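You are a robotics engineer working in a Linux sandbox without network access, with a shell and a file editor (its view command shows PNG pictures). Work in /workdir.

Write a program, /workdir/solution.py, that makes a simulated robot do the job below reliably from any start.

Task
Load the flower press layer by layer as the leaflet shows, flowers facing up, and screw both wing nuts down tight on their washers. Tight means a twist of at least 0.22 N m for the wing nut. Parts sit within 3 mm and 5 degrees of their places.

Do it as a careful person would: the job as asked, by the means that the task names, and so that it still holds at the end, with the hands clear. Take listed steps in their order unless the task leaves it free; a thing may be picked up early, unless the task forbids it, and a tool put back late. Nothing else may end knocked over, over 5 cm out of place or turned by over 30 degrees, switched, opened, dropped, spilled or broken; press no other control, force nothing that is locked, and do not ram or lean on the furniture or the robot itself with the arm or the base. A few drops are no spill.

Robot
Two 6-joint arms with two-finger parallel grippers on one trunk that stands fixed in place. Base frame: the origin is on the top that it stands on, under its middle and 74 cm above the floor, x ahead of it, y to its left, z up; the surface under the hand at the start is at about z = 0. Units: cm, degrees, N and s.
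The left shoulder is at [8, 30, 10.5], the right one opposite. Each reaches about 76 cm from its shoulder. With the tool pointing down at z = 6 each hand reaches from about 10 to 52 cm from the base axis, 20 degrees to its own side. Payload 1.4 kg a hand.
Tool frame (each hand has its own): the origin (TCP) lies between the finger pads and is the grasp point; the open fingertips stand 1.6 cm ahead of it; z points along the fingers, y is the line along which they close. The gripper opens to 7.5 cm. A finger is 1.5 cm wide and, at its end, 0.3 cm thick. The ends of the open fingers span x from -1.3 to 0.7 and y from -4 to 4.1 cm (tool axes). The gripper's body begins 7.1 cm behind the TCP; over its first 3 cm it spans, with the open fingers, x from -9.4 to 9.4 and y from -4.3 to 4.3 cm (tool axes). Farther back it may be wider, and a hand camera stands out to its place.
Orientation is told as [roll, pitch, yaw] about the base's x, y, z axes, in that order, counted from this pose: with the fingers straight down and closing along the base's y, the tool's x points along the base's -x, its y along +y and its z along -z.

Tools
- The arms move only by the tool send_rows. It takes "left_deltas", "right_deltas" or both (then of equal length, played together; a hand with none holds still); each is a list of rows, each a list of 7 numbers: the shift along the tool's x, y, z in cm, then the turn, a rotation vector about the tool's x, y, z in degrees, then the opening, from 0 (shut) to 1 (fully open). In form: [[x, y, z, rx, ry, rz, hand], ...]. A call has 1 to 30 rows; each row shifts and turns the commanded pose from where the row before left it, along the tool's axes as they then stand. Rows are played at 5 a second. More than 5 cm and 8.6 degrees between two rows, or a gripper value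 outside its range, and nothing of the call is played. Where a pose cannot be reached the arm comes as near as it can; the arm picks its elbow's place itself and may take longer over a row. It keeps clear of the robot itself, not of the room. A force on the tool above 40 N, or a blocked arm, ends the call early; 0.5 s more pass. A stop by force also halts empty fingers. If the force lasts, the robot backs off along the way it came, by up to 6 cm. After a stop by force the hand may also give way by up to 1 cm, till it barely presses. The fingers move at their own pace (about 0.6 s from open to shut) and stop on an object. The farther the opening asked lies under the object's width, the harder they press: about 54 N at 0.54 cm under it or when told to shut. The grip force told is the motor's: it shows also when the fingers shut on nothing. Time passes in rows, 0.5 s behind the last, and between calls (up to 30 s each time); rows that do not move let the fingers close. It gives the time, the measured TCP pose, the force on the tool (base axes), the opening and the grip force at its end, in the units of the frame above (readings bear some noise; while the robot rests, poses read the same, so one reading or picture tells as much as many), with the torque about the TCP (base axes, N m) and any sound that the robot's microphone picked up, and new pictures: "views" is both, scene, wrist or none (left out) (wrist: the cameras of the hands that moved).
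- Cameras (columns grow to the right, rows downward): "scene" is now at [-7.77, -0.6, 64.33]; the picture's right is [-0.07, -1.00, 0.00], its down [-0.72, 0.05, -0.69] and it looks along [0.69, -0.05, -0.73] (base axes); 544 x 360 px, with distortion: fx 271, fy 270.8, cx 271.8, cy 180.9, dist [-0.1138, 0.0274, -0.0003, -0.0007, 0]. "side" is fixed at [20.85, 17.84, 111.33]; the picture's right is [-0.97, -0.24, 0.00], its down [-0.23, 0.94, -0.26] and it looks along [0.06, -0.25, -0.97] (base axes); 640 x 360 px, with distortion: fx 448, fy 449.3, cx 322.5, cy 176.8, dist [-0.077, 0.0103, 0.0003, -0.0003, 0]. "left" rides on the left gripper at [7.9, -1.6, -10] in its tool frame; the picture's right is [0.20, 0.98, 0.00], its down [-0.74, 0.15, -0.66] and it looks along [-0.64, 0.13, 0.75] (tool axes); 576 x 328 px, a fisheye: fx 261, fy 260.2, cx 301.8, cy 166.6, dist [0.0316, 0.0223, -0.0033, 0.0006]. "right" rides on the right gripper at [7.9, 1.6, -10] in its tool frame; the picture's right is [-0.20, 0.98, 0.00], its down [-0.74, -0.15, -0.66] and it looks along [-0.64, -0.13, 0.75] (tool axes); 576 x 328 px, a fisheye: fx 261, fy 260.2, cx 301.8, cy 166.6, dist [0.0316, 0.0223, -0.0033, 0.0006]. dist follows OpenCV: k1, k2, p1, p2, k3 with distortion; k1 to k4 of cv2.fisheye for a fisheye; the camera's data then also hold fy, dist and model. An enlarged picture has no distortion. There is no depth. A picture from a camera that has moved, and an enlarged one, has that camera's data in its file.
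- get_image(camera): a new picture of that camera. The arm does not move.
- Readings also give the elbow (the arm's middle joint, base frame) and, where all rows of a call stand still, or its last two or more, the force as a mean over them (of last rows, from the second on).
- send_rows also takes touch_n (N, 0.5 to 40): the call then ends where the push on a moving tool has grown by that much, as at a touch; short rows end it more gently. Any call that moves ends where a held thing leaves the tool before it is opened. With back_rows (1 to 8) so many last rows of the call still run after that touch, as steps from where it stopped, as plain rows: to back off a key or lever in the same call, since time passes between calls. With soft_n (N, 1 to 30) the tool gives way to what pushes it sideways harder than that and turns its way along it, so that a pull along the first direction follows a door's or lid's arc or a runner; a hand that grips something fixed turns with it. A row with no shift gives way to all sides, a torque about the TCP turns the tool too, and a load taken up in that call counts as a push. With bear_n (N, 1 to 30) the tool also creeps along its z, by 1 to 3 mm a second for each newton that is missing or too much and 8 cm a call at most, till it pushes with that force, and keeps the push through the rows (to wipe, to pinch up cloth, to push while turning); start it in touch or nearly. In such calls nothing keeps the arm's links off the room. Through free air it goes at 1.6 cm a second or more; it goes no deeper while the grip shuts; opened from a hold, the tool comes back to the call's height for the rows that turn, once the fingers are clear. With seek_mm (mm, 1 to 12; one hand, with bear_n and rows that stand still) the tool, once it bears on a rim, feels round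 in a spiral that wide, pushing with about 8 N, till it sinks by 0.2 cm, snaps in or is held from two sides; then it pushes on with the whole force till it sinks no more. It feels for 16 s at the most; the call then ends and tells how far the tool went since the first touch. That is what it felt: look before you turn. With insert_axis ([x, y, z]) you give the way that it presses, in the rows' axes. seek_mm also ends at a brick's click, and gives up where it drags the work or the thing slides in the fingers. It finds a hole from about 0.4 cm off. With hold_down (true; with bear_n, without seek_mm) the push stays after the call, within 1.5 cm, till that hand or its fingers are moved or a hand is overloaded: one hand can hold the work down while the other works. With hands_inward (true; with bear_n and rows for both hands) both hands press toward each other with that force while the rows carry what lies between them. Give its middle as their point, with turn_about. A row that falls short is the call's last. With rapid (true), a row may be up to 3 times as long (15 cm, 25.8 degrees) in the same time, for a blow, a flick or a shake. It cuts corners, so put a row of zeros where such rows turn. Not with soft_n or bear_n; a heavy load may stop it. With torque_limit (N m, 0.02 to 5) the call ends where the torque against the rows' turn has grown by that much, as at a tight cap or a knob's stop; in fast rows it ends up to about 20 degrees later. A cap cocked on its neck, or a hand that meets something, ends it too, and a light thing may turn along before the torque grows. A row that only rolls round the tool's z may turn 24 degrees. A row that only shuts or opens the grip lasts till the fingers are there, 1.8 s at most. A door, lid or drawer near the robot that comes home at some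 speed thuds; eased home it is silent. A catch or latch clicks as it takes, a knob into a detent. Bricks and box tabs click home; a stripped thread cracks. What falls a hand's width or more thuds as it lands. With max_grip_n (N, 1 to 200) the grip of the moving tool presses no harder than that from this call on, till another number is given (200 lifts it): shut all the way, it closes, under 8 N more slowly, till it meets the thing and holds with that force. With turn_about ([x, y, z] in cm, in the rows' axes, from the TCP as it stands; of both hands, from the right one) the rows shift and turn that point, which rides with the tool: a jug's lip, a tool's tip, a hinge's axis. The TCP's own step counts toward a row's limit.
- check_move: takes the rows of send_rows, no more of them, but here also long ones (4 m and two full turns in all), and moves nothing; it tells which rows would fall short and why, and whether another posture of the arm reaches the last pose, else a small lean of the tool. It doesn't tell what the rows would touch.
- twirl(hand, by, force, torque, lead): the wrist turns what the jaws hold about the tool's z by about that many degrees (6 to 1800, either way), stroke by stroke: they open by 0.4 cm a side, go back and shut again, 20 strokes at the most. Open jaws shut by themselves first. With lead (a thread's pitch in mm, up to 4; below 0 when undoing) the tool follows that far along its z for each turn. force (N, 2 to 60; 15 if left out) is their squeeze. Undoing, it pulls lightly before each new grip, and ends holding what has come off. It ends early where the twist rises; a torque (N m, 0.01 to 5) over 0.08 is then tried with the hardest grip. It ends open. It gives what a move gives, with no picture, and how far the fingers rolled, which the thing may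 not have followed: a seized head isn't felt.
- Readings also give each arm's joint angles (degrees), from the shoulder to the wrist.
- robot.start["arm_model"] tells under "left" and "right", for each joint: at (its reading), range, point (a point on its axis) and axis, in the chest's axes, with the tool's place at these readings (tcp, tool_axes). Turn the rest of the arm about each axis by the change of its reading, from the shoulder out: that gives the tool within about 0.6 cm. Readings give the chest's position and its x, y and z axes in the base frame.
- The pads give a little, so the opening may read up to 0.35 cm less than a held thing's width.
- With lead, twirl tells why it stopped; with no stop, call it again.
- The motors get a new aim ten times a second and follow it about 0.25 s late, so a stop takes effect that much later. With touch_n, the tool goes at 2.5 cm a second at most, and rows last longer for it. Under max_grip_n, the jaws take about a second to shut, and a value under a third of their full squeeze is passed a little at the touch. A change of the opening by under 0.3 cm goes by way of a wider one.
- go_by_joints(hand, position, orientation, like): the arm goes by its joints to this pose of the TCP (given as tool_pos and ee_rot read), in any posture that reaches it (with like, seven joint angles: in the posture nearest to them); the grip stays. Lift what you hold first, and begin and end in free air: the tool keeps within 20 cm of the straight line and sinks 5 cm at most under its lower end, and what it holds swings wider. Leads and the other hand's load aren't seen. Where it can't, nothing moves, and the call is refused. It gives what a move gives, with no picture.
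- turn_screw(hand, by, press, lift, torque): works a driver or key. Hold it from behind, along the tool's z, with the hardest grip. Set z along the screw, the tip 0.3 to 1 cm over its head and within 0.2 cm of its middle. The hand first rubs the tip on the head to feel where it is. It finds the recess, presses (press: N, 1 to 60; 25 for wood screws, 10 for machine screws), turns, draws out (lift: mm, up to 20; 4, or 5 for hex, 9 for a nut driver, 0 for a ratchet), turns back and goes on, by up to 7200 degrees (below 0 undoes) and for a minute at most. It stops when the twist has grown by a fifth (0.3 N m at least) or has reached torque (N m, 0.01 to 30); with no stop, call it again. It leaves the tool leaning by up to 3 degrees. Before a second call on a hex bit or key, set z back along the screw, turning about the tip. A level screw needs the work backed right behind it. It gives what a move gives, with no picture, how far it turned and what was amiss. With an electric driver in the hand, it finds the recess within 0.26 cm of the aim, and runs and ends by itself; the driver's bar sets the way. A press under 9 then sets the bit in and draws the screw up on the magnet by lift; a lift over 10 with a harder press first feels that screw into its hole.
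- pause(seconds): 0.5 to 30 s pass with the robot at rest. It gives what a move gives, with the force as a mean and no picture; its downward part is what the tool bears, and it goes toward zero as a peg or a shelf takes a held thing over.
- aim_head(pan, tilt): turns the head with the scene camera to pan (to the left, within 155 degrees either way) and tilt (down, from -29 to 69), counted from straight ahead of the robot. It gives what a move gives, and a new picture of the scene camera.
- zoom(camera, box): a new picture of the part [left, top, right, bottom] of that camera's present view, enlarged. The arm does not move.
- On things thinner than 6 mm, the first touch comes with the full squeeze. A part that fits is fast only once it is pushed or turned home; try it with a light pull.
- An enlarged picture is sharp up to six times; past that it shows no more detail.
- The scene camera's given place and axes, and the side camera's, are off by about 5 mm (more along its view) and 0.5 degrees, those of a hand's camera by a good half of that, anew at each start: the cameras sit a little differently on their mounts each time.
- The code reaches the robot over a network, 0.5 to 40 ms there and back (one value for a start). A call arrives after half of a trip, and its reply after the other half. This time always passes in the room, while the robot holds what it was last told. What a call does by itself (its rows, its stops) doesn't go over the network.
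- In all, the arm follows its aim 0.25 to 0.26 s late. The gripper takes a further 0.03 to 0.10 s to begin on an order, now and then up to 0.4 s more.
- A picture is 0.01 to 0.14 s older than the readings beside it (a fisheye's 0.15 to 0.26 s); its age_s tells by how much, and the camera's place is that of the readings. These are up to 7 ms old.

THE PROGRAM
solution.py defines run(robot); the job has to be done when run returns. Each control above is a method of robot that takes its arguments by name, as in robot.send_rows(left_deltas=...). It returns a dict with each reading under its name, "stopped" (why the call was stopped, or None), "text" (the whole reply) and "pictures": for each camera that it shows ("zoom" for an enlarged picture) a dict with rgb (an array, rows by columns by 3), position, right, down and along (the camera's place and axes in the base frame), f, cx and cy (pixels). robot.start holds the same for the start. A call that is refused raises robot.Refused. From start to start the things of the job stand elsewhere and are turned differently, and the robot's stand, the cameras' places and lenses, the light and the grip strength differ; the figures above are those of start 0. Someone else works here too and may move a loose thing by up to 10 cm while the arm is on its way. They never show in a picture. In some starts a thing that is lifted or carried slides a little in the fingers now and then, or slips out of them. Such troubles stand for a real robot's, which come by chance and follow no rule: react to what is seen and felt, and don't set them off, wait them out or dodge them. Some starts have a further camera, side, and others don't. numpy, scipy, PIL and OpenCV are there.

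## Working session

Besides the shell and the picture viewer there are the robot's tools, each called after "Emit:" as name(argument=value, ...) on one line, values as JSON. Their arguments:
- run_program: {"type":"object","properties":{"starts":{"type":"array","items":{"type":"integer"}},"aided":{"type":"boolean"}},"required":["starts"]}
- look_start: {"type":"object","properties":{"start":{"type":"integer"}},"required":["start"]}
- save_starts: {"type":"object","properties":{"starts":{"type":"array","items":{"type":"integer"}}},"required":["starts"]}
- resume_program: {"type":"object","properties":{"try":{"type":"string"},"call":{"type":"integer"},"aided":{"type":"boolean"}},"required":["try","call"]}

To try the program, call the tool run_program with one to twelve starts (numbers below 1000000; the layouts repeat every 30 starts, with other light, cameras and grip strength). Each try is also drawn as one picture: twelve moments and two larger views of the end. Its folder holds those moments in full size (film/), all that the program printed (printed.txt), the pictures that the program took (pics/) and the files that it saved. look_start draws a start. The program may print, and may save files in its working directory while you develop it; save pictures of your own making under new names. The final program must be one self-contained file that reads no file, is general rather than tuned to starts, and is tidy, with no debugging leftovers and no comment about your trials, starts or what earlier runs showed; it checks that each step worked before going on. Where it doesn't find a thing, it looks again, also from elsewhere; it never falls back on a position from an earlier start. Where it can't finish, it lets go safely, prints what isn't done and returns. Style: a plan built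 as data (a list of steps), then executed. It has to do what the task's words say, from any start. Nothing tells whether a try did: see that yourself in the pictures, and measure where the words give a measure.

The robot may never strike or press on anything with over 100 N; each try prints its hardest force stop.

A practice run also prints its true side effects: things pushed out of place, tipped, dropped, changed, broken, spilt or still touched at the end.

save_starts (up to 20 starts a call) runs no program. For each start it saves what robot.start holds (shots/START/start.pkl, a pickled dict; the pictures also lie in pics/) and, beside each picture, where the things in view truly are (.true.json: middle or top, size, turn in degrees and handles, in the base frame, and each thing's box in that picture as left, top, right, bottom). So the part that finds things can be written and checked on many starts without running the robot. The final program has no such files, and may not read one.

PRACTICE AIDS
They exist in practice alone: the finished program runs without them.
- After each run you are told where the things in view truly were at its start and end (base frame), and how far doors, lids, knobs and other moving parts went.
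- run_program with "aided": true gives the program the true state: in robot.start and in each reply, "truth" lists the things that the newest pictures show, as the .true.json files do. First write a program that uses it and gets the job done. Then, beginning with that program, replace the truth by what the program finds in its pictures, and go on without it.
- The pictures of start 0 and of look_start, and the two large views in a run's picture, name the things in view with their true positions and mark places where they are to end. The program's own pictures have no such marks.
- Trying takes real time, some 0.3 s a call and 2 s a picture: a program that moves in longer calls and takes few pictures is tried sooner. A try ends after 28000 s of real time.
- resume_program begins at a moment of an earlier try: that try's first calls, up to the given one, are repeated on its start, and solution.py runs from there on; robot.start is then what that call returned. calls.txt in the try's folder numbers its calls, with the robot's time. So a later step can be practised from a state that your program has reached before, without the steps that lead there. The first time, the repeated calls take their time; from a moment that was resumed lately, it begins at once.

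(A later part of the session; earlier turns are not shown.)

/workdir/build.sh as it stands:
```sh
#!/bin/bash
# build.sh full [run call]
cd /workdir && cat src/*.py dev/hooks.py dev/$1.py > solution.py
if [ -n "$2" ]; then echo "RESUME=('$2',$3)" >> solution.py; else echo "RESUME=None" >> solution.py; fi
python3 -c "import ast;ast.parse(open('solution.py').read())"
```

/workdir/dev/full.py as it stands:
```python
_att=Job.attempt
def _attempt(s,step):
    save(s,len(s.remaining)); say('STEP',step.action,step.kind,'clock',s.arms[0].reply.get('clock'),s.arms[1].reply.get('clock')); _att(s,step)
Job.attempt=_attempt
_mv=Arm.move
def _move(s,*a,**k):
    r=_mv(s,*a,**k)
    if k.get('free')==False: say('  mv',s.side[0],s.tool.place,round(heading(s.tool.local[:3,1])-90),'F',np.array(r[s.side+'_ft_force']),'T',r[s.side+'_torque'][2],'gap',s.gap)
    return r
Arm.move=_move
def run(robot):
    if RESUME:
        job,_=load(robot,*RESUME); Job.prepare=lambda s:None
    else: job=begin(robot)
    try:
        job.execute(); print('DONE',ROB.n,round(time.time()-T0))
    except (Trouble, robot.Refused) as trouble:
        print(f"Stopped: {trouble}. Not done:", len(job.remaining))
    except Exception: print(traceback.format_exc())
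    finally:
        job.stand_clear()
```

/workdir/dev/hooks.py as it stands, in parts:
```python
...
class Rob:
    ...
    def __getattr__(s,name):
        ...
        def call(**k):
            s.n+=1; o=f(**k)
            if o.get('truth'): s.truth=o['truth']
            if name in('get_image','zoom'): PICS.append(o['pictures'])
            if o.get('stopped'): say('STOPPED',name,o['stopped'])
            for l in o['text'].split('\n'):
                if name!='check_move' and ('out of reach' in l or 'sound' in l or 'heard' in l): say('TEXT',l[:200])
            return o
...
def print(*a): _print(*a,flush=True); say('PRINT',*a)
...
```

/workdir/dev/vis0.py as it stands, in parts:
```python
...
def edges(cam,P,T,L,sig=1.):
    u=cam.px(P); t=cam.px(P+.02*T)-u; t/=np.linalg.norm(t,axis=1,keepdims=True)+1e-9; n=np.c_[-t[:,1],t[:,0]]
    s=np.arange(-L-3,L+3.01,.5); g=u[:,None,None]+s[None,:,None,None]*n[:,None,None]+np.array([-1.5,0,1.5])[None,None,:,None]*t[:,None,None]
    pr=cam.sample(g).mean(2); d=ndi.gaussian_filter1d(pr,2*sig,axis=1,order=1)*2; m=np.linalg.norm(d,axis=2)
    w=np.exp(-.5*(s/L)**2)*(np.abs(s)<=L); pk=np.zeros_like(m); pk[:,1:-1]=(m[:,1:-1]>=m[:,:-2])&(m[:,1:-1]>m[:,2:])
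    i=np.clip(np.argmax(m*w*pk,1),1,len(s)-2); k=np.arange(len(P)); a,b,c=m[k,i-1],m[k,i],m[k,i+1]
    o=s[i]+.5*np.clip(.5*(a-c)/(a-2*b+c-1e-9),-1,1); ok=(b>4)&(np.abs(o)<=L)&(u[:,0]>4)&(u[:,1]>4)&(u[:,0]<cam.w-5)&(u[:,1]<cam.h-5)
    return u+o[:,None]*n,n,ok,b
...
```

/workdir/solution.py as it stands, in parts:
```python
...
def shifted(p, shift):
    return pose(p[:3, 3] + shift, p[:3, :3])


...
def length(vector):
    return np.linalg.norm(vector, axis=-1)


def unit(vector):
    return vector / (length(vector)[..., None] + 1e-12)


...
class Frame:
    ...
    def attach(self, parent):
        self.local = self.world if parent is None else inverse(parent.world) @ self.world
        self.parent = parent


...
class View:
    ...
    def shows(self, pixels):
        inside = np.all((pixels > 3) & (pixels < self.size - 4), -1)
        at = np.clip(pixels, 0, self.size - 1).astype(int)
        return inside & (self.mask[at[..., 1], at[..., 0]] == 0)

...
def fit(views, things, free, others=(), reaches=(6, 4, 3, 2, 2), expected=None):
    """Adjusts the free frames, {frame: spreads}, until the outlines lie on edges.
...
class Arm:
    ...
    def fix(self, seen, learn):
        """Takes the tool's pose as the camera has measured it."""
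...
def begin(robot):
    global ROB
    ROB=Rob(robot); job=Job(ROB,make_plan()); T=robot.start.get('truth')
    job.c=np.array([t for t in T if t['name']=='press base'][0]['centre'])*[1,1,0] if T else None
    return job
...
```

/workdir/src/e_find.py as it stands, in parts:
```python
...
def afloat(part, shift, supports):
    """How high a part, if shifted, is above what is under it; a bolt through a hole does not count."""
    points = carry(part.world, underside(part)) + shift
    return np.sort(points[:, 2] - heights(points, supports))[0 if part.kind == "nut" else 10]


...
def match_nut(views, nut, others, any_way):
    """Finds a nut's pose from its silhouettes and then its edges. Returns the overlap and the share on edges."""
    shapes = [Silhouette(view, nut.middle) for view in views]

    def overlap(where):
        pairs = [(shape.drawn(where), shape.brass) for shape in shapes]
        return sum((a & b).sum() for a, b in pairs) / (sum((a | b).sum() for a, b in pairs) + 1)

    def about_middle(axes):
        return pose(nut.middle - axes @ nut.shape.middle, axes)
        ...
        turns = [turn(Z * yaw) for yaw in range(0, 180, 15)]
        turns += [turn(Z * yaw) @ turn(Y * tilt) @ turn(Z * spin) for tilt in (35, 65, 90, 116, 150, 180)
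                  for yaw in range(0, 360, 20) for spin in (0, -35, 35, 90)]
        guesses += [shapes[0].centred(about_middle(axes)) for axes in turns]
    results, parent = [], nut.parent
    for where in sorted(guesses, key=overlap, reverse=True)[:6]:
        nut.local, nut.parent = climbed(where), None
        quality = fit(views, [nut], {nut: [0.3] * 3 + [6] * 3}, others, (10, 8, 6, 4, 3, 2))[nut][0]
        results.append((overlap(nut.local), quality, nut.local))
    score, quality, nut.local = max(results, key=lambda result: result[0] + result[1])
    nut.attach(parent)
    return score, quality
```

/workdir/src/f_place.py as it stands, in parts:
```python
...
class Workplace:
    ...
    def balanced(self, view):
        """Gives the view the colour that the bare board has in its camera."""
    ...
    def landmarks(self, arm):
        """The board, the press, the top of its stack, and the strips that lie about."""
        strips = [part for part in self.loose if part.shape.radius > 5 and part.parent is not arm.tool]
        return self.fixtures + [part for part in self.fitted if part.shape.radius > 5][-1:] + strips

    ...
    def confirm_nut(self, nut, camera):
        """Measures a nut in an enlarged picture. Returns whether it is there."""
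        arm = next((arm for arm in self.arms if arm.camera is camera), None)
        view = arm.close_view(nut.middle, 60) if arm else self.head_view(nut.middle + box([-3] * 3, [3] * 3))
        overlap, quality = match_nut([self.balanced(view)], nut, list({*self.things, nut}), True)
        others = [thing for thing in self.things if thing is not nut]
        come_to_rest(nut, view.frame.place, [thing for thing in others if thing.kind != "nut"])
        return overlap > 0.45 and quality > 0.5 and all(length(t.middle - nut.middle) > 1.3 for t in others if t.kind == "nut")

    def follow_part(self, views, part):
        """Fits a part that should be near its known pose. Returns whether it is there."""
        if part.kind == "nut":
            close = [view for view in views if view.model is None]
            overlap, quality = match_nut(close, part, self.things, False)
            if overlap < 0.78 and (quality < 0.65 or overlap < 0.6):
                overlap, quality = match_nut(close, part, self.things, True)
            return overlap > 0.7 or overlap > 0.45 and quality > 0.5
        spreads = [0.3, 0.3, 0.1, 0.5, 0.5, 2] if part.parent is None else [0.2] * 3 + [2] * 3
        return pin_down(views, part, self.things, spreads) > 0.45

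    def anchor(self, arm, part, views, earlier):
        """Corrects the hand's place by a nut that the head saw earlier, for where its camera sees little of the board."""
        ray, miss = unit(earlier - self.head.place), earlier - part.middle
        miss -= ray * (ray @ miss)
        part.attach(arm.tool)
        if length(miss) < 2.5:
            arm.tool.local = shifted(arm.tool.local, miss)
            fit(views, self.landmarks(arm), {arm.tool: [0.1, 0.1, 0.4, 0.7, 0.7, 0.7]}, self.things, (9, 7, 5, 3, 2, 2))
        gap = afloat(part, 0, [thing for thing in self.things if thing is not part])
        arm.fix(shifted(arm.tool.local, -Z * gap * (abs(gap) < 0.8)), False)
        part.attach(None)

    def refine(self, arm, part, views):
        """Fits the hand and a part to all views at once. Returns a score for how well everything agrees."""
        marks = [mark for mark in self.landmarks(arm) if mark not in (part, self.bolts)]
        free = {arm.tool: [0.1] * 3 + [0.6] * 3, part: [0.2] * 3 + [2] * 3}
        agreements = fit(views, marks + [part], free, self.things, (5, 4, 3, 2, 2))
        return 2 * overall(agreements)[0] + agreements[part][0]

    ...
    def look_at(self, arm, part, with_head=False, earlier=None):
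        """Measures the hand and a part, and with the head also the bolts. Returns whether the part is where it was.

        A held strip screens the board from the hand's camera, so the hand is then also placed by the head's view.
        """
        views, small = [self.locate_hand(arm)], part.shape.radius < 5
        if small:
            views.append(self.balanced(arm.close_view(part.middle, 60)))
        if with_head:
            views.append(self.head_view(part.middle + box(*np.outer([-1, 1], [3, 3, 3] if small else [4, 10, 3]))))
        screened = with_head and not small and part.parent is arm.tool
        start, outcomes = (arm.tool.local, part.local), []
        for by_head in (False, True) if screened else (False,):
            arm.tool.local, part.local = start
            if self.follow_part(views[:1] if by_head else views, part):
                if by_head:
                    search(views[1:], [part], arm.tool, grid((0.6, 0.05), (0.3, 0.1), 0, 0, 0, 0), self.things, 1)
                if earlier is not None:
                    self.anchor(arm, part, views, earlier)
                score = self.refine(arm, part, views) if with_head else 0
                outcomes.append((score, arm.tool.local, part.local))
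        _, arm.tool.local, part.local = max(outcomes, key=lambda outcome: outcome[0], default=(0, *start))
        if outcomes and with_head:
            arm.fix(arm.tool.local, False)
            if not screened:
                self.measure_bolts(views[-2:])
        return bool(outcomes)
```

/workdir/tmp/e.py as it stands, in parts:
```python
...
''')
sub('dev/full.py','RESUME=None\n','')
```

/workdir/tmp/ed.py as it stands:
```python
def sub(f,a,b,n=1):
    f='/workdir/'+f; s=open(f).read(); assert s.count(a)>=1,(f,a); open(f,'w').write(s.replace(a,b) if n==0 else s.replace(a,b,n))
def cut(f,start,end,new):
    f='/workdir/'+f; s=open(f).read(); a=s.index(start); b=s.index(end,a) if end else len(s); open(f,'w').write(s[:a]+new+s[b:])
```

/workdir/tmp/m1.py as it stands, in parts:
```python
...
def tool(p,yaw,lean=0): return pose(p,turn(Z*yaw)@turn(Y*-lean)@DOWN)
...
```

View /workdir/runs/028_start15/film.png

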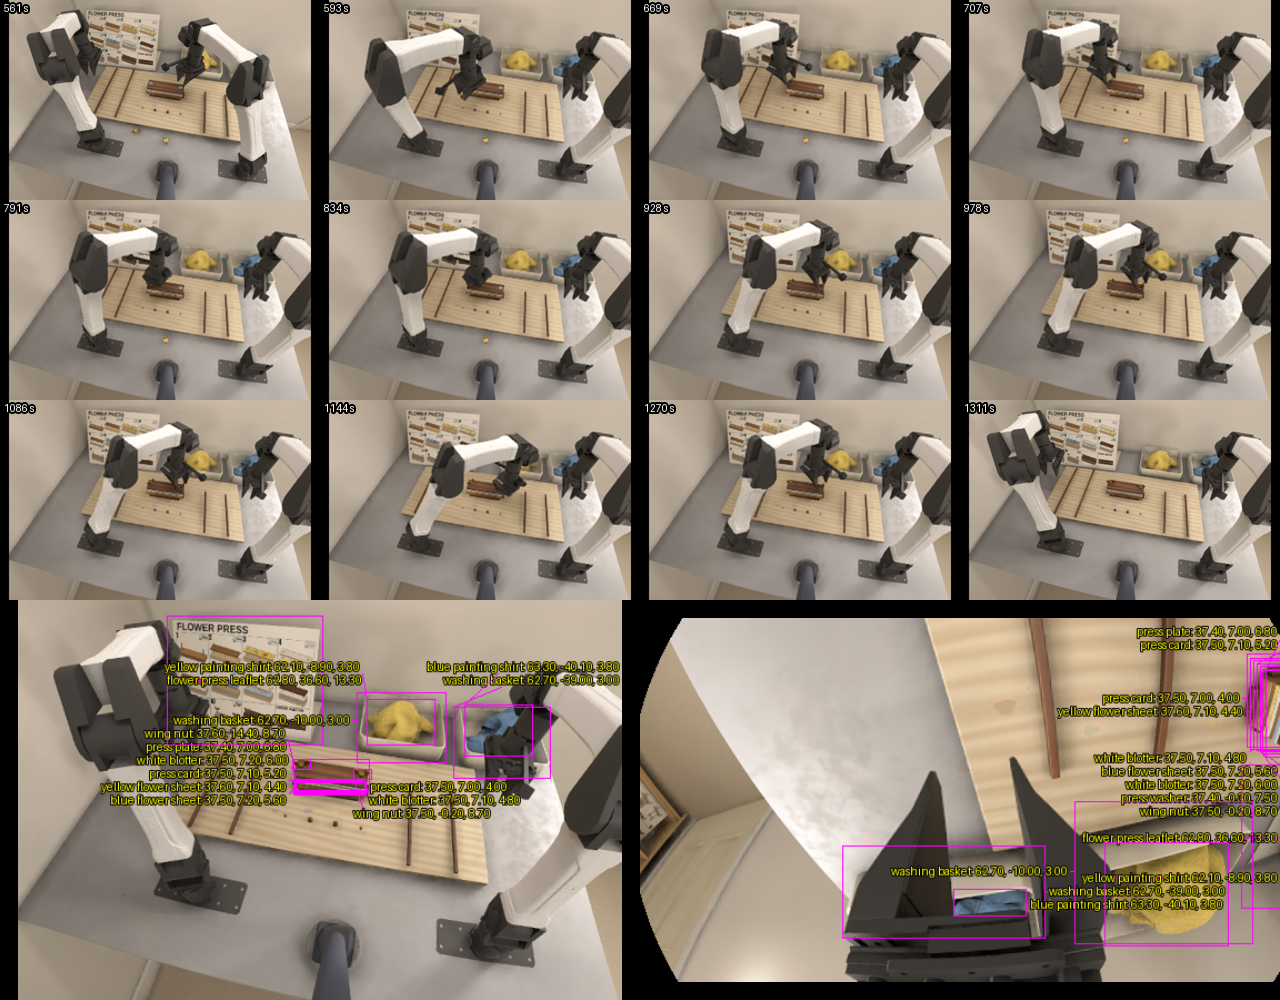

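```bash
cd /workdir/runs; nproc; for d in 01[4-9]* 02*; do f=$(ls -tr $d | head -1); l=$(ls -t $d | head -1); echo $d $(stat -c %y $d/$f | cut -c12-19) $(stat -c %y $d/$l | cut -c12-19) calls $(wc -l < $d/calls.txt) $(grep -a CHECKPOINT $d/log.txt | tail -1); done; head -c 1500 028_start15/calls.txt; echo; sed -n 372,400p 028_start15/calls.txt | cut -c1-150; du -sh .; df -h /workdir | tail -1
```

```text
2
014_start5 00:00:00 08:25:21 calls 398
015_start5 00:00:00 08:31:38 calls 470
016_start5 00:00:00 08:37:52 calls 368
017_start5 00:00:00 08:41:37 calls 417
018_start5 00:00:00 08:50:07 calls 524
019_start5 00:00:00 09:31:54 calls 554
020_start5 00:00:00 09:45:44 calls 558
021_start1 00:00:00 10:35:19 calls 65 [10] CHECKPOINT 0 t 24.92
021_start19 00:00:00 10:33:54 calls 17 [10] CHECKPOINT 0 t 23.84
021_start24 00:00:00 10:34:39 calls 49 [10] CHECKPOINT 0 t 28.66
021_start7 00:00:00 10:34:01 calls 23 [10] CHECKPOINT 0 t 27.69
022_start1 00:00:00 12:04:30 calls 64 [10] CHECKPOINT 0 t 45.58
022_start11 00:00:00 12:03:25 calls 41 [10] CHECKPOINT 0 t 47.1
022_start12 00:00:00 12:03:26 calls 59 [10] CHECKPOINT 0 t 50.19
022_start13 00:00:00 12:05:11 calls 108 [10] CHECKPOINT 0 t 36.8
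022_start19 00:00:00 12:05:16 calls 109 [10] CHECKPOINT 0 t 35.52
022_start20 00:00:00 12:07:16 calls 179 [10] CHECKPOINT 0 t 39.55
022_start3 00:00:00 12:05:15 calls 153 [10] CHECKPOINT 0 t 43.58
022_start7 00:00:00 12:04:02 calls 78 [10] CHECKPOINT 0 t 39.79
023_start15 00:00:00 12:52:04 calls 698 [337] CHECKPOINT 4 t 690.39
023_start2 00:00:00 12:54:50 calls 736 [117] CHECKPOINT 10 t 250.45
024_start15 00:00:00 13:02:05 calls 51
025_start15 00:00:00 13:17:23 calls 340 _P(open(f'cp{ROB.n}.pkl','wb')).dump((job,i)); say('CHECKPOINT',i,'t',time.time()-T0)
026_start15 00:00:00 13:48:19 calls 661 [337] CHECKPOINT 4 t 0.32
027_start15 00:00:00 14:19:15 calls 749 [337] CHECKPOINT 4 t 0.69
028_start15 00:00:00 14:39:48 calls 673 [644] CHECKPOINT 1 t 976.54
1 2.4 s send_rows
2 3.1 s go_by_joints
3 6.7 s send_rows
4 7.5 s go_by_joints
5 9.6 s send_rows
6 10.8 s aim_head
7 11.3 s zoom
8 11.3 s zoom
9 16.3 s zoom
10 16.8 s zoom
11 17.5 s check_move
12 22.5 s send_rows
13 22.5 s get_image
14 27.3 s send_rows
15 29.7 s send_rows
16 29.7 s get_image
17 31.6 s send_rows
18 34.0 s send_rows
19 36.3 s send_rows
20 36.3 s get_image
21 38.6 s send_rows
22 40.7 s send_rows
23 46.1 s send_rows
24 48.5 s send_rows
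25 48.5 s get_image
26 49.3 s zoom
27 51.9 s send_rows
28 54.3 s send_rows
29 56.6 s send_rows
30 56.6 s get_image
31 57.6 s zoom
32 61.3 s send_rows
33 61.4 s get_image
34 62.5 s zoom
35 66.4 s send_rows
36 67.8 s send_rows
37 70.9 s send_rows
38 71.0 s get_image
39 72.4 s zoom
40 73.0 s check_move
41 77.9 s send_rows
42 82.9 s send_rows
43 82.9 s get_image
44 89.2 s send_rows
45 91.5 s send_rows
46 91.5 s get_image
47 93.5 s send_rows
48 95.9 s send_rows
49 98.2 s send_rows
50 98.2 s get_image
51 101.0 s send_rows
52 102.5 s send_rows
53 104.8 s send_rows
54 110.3 s send_rows
55 112.6 s send_rows
56 112.7 s get_image
57 113.9 s zoom
58 116.7 s send_rows
59 119.0 s send_rows
60 121.3 s send_rows
61 121.4 s get_image
62 122.5 s zoom
63 125.4 s send_rows
64 125.4 s get_image
65 125.7 s zoom
66 129.6 s send_rows
67 129.6 s get_image
68 129.9 s zoom
69 133.7 s send_rows
70 135.1 s send_rows
71 138.2 s send_rows
72 138.3 s get_image
73 138.5 s zoom
74 139.5 s check_move
75 144.7 s send_rows
76 149.9 s send_rows
77 152.2 s send_rows
78 1
372 631.2 s send_rows
373 631.2 s get_image
374 631.4 s zoom
375 631.5 s zoom
376 633.3 s send_rows
377 640.7 s send_rows
378 641.8 s send_rows
379 643.2 s send_rows
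380 649.8 s send_rows
381 650.7 s send_rows
382 652.0 s send_rows
383 659.8 s send_rows
384 660.9 s send_rows
385 662.3 s send_rows
386 668.9 s send_rows
387 670.0 s send_rows
388 671.3 s send_rows
389 677.9 s send_rows
390 679.0 s send_rows
391 680.4 s send_rows
392 687.0 s send_rows
393 687.9 s send_rows
394 687.9 s get_image
395 688.1 s zoom
396 688.2 s zoom
397 690.3 s send_rows
398 698.1 s send_rows
399 699.2 s send_rows
400 700.6 s send_rows
2.4G	.
/dev/vda        252G  3.9G   78G   5% /grep: 014_start5/log.txt: No such file or directory
grep: 015_start5/log.txt: No such file or directory
grep: 016_start5/log.txt: No such file or directory
grep: 017_start5/log.txt: No such file or directory
grep: 018_start5/log.txt: No such file or directory
grep: 019_start5/log.txt: No such file or directory
grep: 020_start5/log.txt: No such file or directory
```

```bash
cd /workdir/runs/028_start15; ls | grep -E '^o04[6-9]'; grep -a -E '^\[(46[1-9]|47[0-9]|48[0-2])\]' log.txt | cut -c1-260; python3 -c "
import cv2;im=cv2.imread('o0482_nut.jpg');print(im.shape);s=1500/im.shape[1];cv2.imwrite('/workdir/tmp/v.jpg',cv2.resize(im,None,fx=s,fy=s,interpolation=cv2.INTER_AREA))"
```

```text
o0461_nut.jpg
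o0467_find.jpg
o0470_find.jpg
o0474_find.jpg
o0477_cal.jpg
o0482_nut.jpg
o0486_nut.jpg
o0494_nut.jpg
[461] look l nut True o[  0.9  766.09] m[0.75 0.63] m[0.75 0.63] o[   0.82 1804.84] tool [ 0.04 -0.05  0.02  0.04  0.18 -0.03] part [0.04 7.34 7.65] tilt 0.98 bolt [ 0.06 -0.85] err [ 0.03 -0.08 -0.07] press [-0.01  0.02  0.04]
[461] CHECKPOINT 3 t 432.3
[461] STEP screw_on nut clock 849.4 565.6
[467] found m[0.04 0.66] m[0.22 0.84]
[470] found o[  0.82 787.57] m[0.33 0.75]
[474] found o[  0.77 643.21] m[0.8  0.97] nut[-24.23  -4.49   0.01]1
[477] grasp l [-24.25  -4.51   2.26] lean 0 j[ 71.  15. 111.  54.  90.  15.] w 3.94 gap 5.74 askew 0.72 t 457
[477] calib m[0.21 0.95] [ 0.01 -0.11 -0.05 -0.87  2.37 -0.77]
[482] look l nut True o[  0.77 619.95] m[0.75 0.86] tool [-0.16  0.14 -0.03  0.6   0.55  0.23] part [-24.25  -4.57   0.17] tilt 0.13 bolt  err [-0.05 -0.08  0.15] press 
(576, 1152, 3)
```

```bash
cd /workdir/runs/028_start15; ls pics | sed -n 1,400p | tr '\n' ' ' | cut -c1-1500; python3 -c "
import cv2,numpy as np
a=cv2.imread('o0467_find.jpg');b=cv2.imread('o0477_cal.jpg');print(a.shape,b.shape)
f=lambda im:cv2.resize(im,None,fx=1500/im.shape[1],fy=1500/im.shape[1],interpolation=cv2.INTER_AREA)
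cv2.imwrite('/workdir/tmp/v.jpg',np.vstack([f(a),cv2.resize(b,(1500,int(b.shape[0]*1500/b.shape[1])))[:700]]))"
```

```text
382_zoom.json 382_zoom.png 384_zoom.json 384_zoom.png 389_left.json 389_left.png 390_zoom.json 390_zoom.png 393_left.json 393_left.png 394_zoom.json 394_zoom.png 401_left.json 401_left.png 402_zoom.json 402_zoom.png 403_zoom.json 403_zoom.png 407_left.json 407_left.png 408_zoom.json 408_zoom.png 409_zoom.json 409_zoom.png 411_left.json 411_left.png 412_zoom.json 412_zoom.png 413_zoom.json 413_zoom.png 420_left.json 420_left.png 421_zoom.json 421_zoom.png 422_zoom.json 422_zoom.png 442_left.json 442_left.png 443_zoom.json 443_zoom.png 444_zoom.json 444_zoom.png 465_left.json 465_left.png 466_zoom.json 466_zoom.png 467_zoom.json 467_zoom.png 487_left.json 487_left.png 488_zoom.json 488_zoom.png 489_zoom.json 489_zoom.png 491_left.json 491_left.png 492_zoom.json 492_zoom.png 493_zoom.json 493_zoom.png 511_left.json 511_left.png 512_zoom.json 512_zoom.png 513_zoom.json 513_zoom.png 516_zoom.json 516_zoom.png 517_zoom.json 517_zoom.png 518_zoom.json 518_zoom.png 519_zoom.json 519_zoom.png 521_left.json 521_left.png 522_zoom.json 522_zoom.png 525_right.json 525_right.png 526_zoom.json 526_zoom.png 529_zoom.json 529_zoom.png 534_left.json 534_left.png 535_zoom.json 535_zoom.png 538_left.json 538_left.png 539_zoom.json 539_zoom.png 545_left.json 545_left.png 546_zoom.json 546_zoom.png 547_zoom.json 547_zoom.png 553_left.json 553_left.png 554_zoom.json 554_zoom.png 555_zoom.json 555_zoom.png 562_left.json 562_left.png 563_zoom.json 563_zoom.png 564_zoom.json 564_zoom.png 569_left.json
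(358, 2176, 3) (358, 544, 3)
```

View /workdir/tmp/v.jpg

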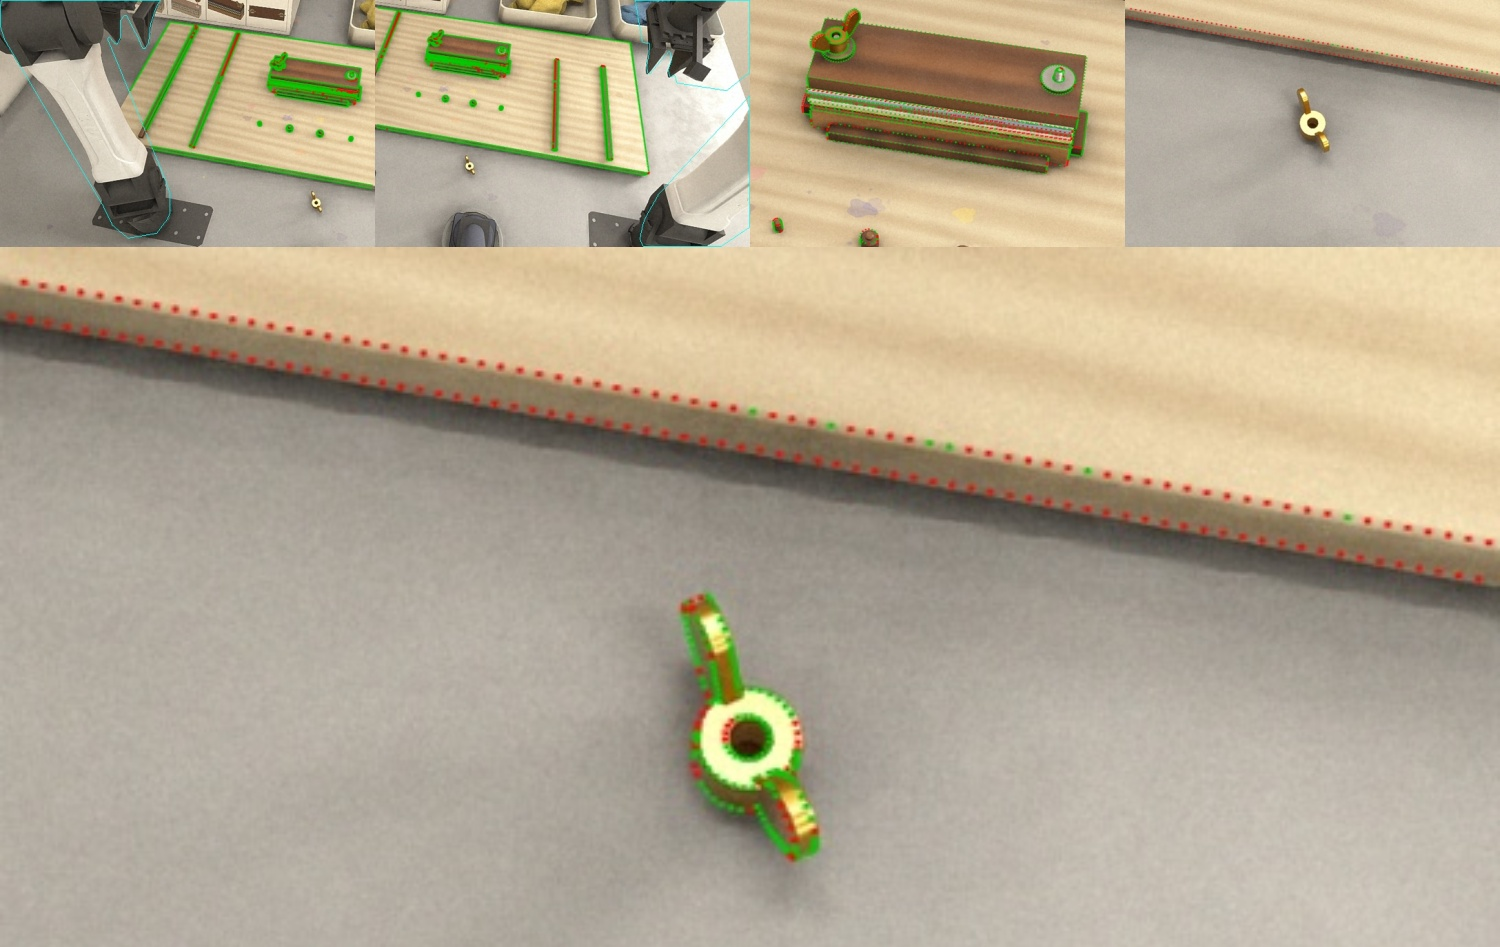

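```bash
cd /workdir/tmp; cat > e1.py <<'EOF'
from ed import *
sub('src/f_place.py','''        overlap, quality = match_nut([self.balanced(view)], nut, list({*self.things, nut}), True)
''','''        score = match_nut([self.balanced(view)], nut, list({*self.things, nut}), True)
''')
sub('src/f_place.py','''        return overlap > 0.45 and quality > 0.5 and all(''','''        return score > 0.5 and all(''')
sub('src/f_place.py','''            overlap, quality = match_nut(close, part, self.things, False)
            if overlap < 0.78 and (quality < 0.65 or overlap < 0.6):
                overlap, quality = match_nut(close, part, self.things, True)
            return overlap > 0.7 or overlap > 0.45 and quality > 0.5
''','''            return match_nut(close, part, self.things, False) > 0.64 or match_nut(close, part, self.things, True) > 0.5
''')
sub('src/e_find.py','''    """Finds a nut's pose from its silhouettes and then its edges. Returns the overlap and the share on edges."""''',
'''    """Finds a nut's pose from its silhouettes and then its edges. Returns how well both agree, from 0 to 1."""''')
sub('src/e_find.py','''        results.append((overlap(nut.local), quality, nut.local))
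    score, quality, nut.local = max(results, key=lambda result: result[0] + result[1])
    nut.attach(parent)
    return score, quality
''','''        results.append((overlap(nut.local), quality, nut.local))
    shared, quality, nut.local = max(results, key=lambda result: result[0] + result[1])
    nut.attach(parent)
    return min((shared + quality) / 2, 3.5 * shared)
''')
cut('src/f_place.py','    def anchor(','    def refine(','''    def anchor(self, arm, nut, views, earlier):
        """Corrects the hand's place by a lying nut, which the head may have seen earlier, for where little of the board shows."""
        nut.attach(arm.tool)
        if earlier is not None:
            ray, miss = unit(earlier - self.head.place), earlier - nut.middle
            miss -= ray * (ray @ miss)
            if length(miss) < 2.5:
                arm.tool.local = shifted(arm.tool.local, miss)
                fit(views, self.landmarks(arm), {arm.tool: [0.1, 0.1, 0.4, 0.7, 0.7, 0.7]}, self.things, (9, 7, 5, 3, 2, 2))
        gap = afloat(nut, 0, [thing for thing in self.things if thing is not nut])
        arm.fix(shifted(arm.tool.local, -Z * gap * (abs(gap) < 0.8)), False)
        nut.attach(None)

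''')
sub('src/f_place.py','''                if earlier is not None:
                    self.anchor''','''                if part.kind == "nut" and not with_head:
                    self.anchor''')
sub('dev/full.py','''    else: job=begin(robot)
''','''    else: job=begin(robot); job.remaining.append(job.remaining[-2])
''')
EOF
python3 e1.py && cd .. && ./build.sh full && tail -15 solution.py; grep -n "earlier" src/*.py
nohup sh -c 'while true; do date; top -b -n1 | head -22 | tail -20; sleep 120; done' > /workdir/tmp/top.log 2>&1 &
```

```text
    if k.get('free')==False: say('  mv',s.side[0],s.tool.place,round(heading(s.tool.local[:3,1])-90),'F',np.array(r[s.side+'_ft_force']),'T',r[s.side+'_torque'][2],'gap',s.gap)
    return r
Arm.move=_move
def run(robot):
    if RESUME:
        job,_=load(robot,*RESUME); Job.prepare=lambda s:None
    else: job=begin(robot); job.remaining.append(job.remaining[-2])
    try:
        job.execute(); print('DONE',ROB.n,round(time.time()-T0))
    except (Trouble, robot.Refused) as trouble:
        print(f"Stopped: {trouble}. Not done:", len(job.remaining))
    except Exception: print(traceback.format_exc())
    finally:
        job.stand_clear()
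RESUME=None
src/f_place.py:193:    def anchor(self, arm, nut, views, earlier):
src/f_place.py:194:        """Corrects the hand's place by a lying nut, which the head may have seen earlier, for where little of the board shows."""
src/f_place.py:196:        if earlier is not None:
src/f_place.py:197:            ray, miss = unit(earlier - self.head.place), earlier - nut.middle
src/f_place.py:217:    def look_at(self, arm, part, with_head=False, earlier=None):
src/f_place.py:235:                    self.anchor(arm, part, views, earlier)
src/g_job.py:169:    def pick(self, part, options, earlier=None):
src/g_job.py:177:            if not self.look_at(arm, part, False, earlier):
```

```bash
cd /workdir/tmp; cat > e1.py <<'EOF'
from ed import *
sub('dev/hooks.py','''            s.n+=1; o=f(**k)
''','''            if time.time()-T0>4500 and not s.__dict__.get('cap'): s.cap=1; raise RuntimeError('dev time cap')
            s.n+=1; o=f(**k)
''')
EOF
python3 e1.py && cd .. && ./build.sh full && grep -c "dev time cap" solution.py
```

```text
1
```

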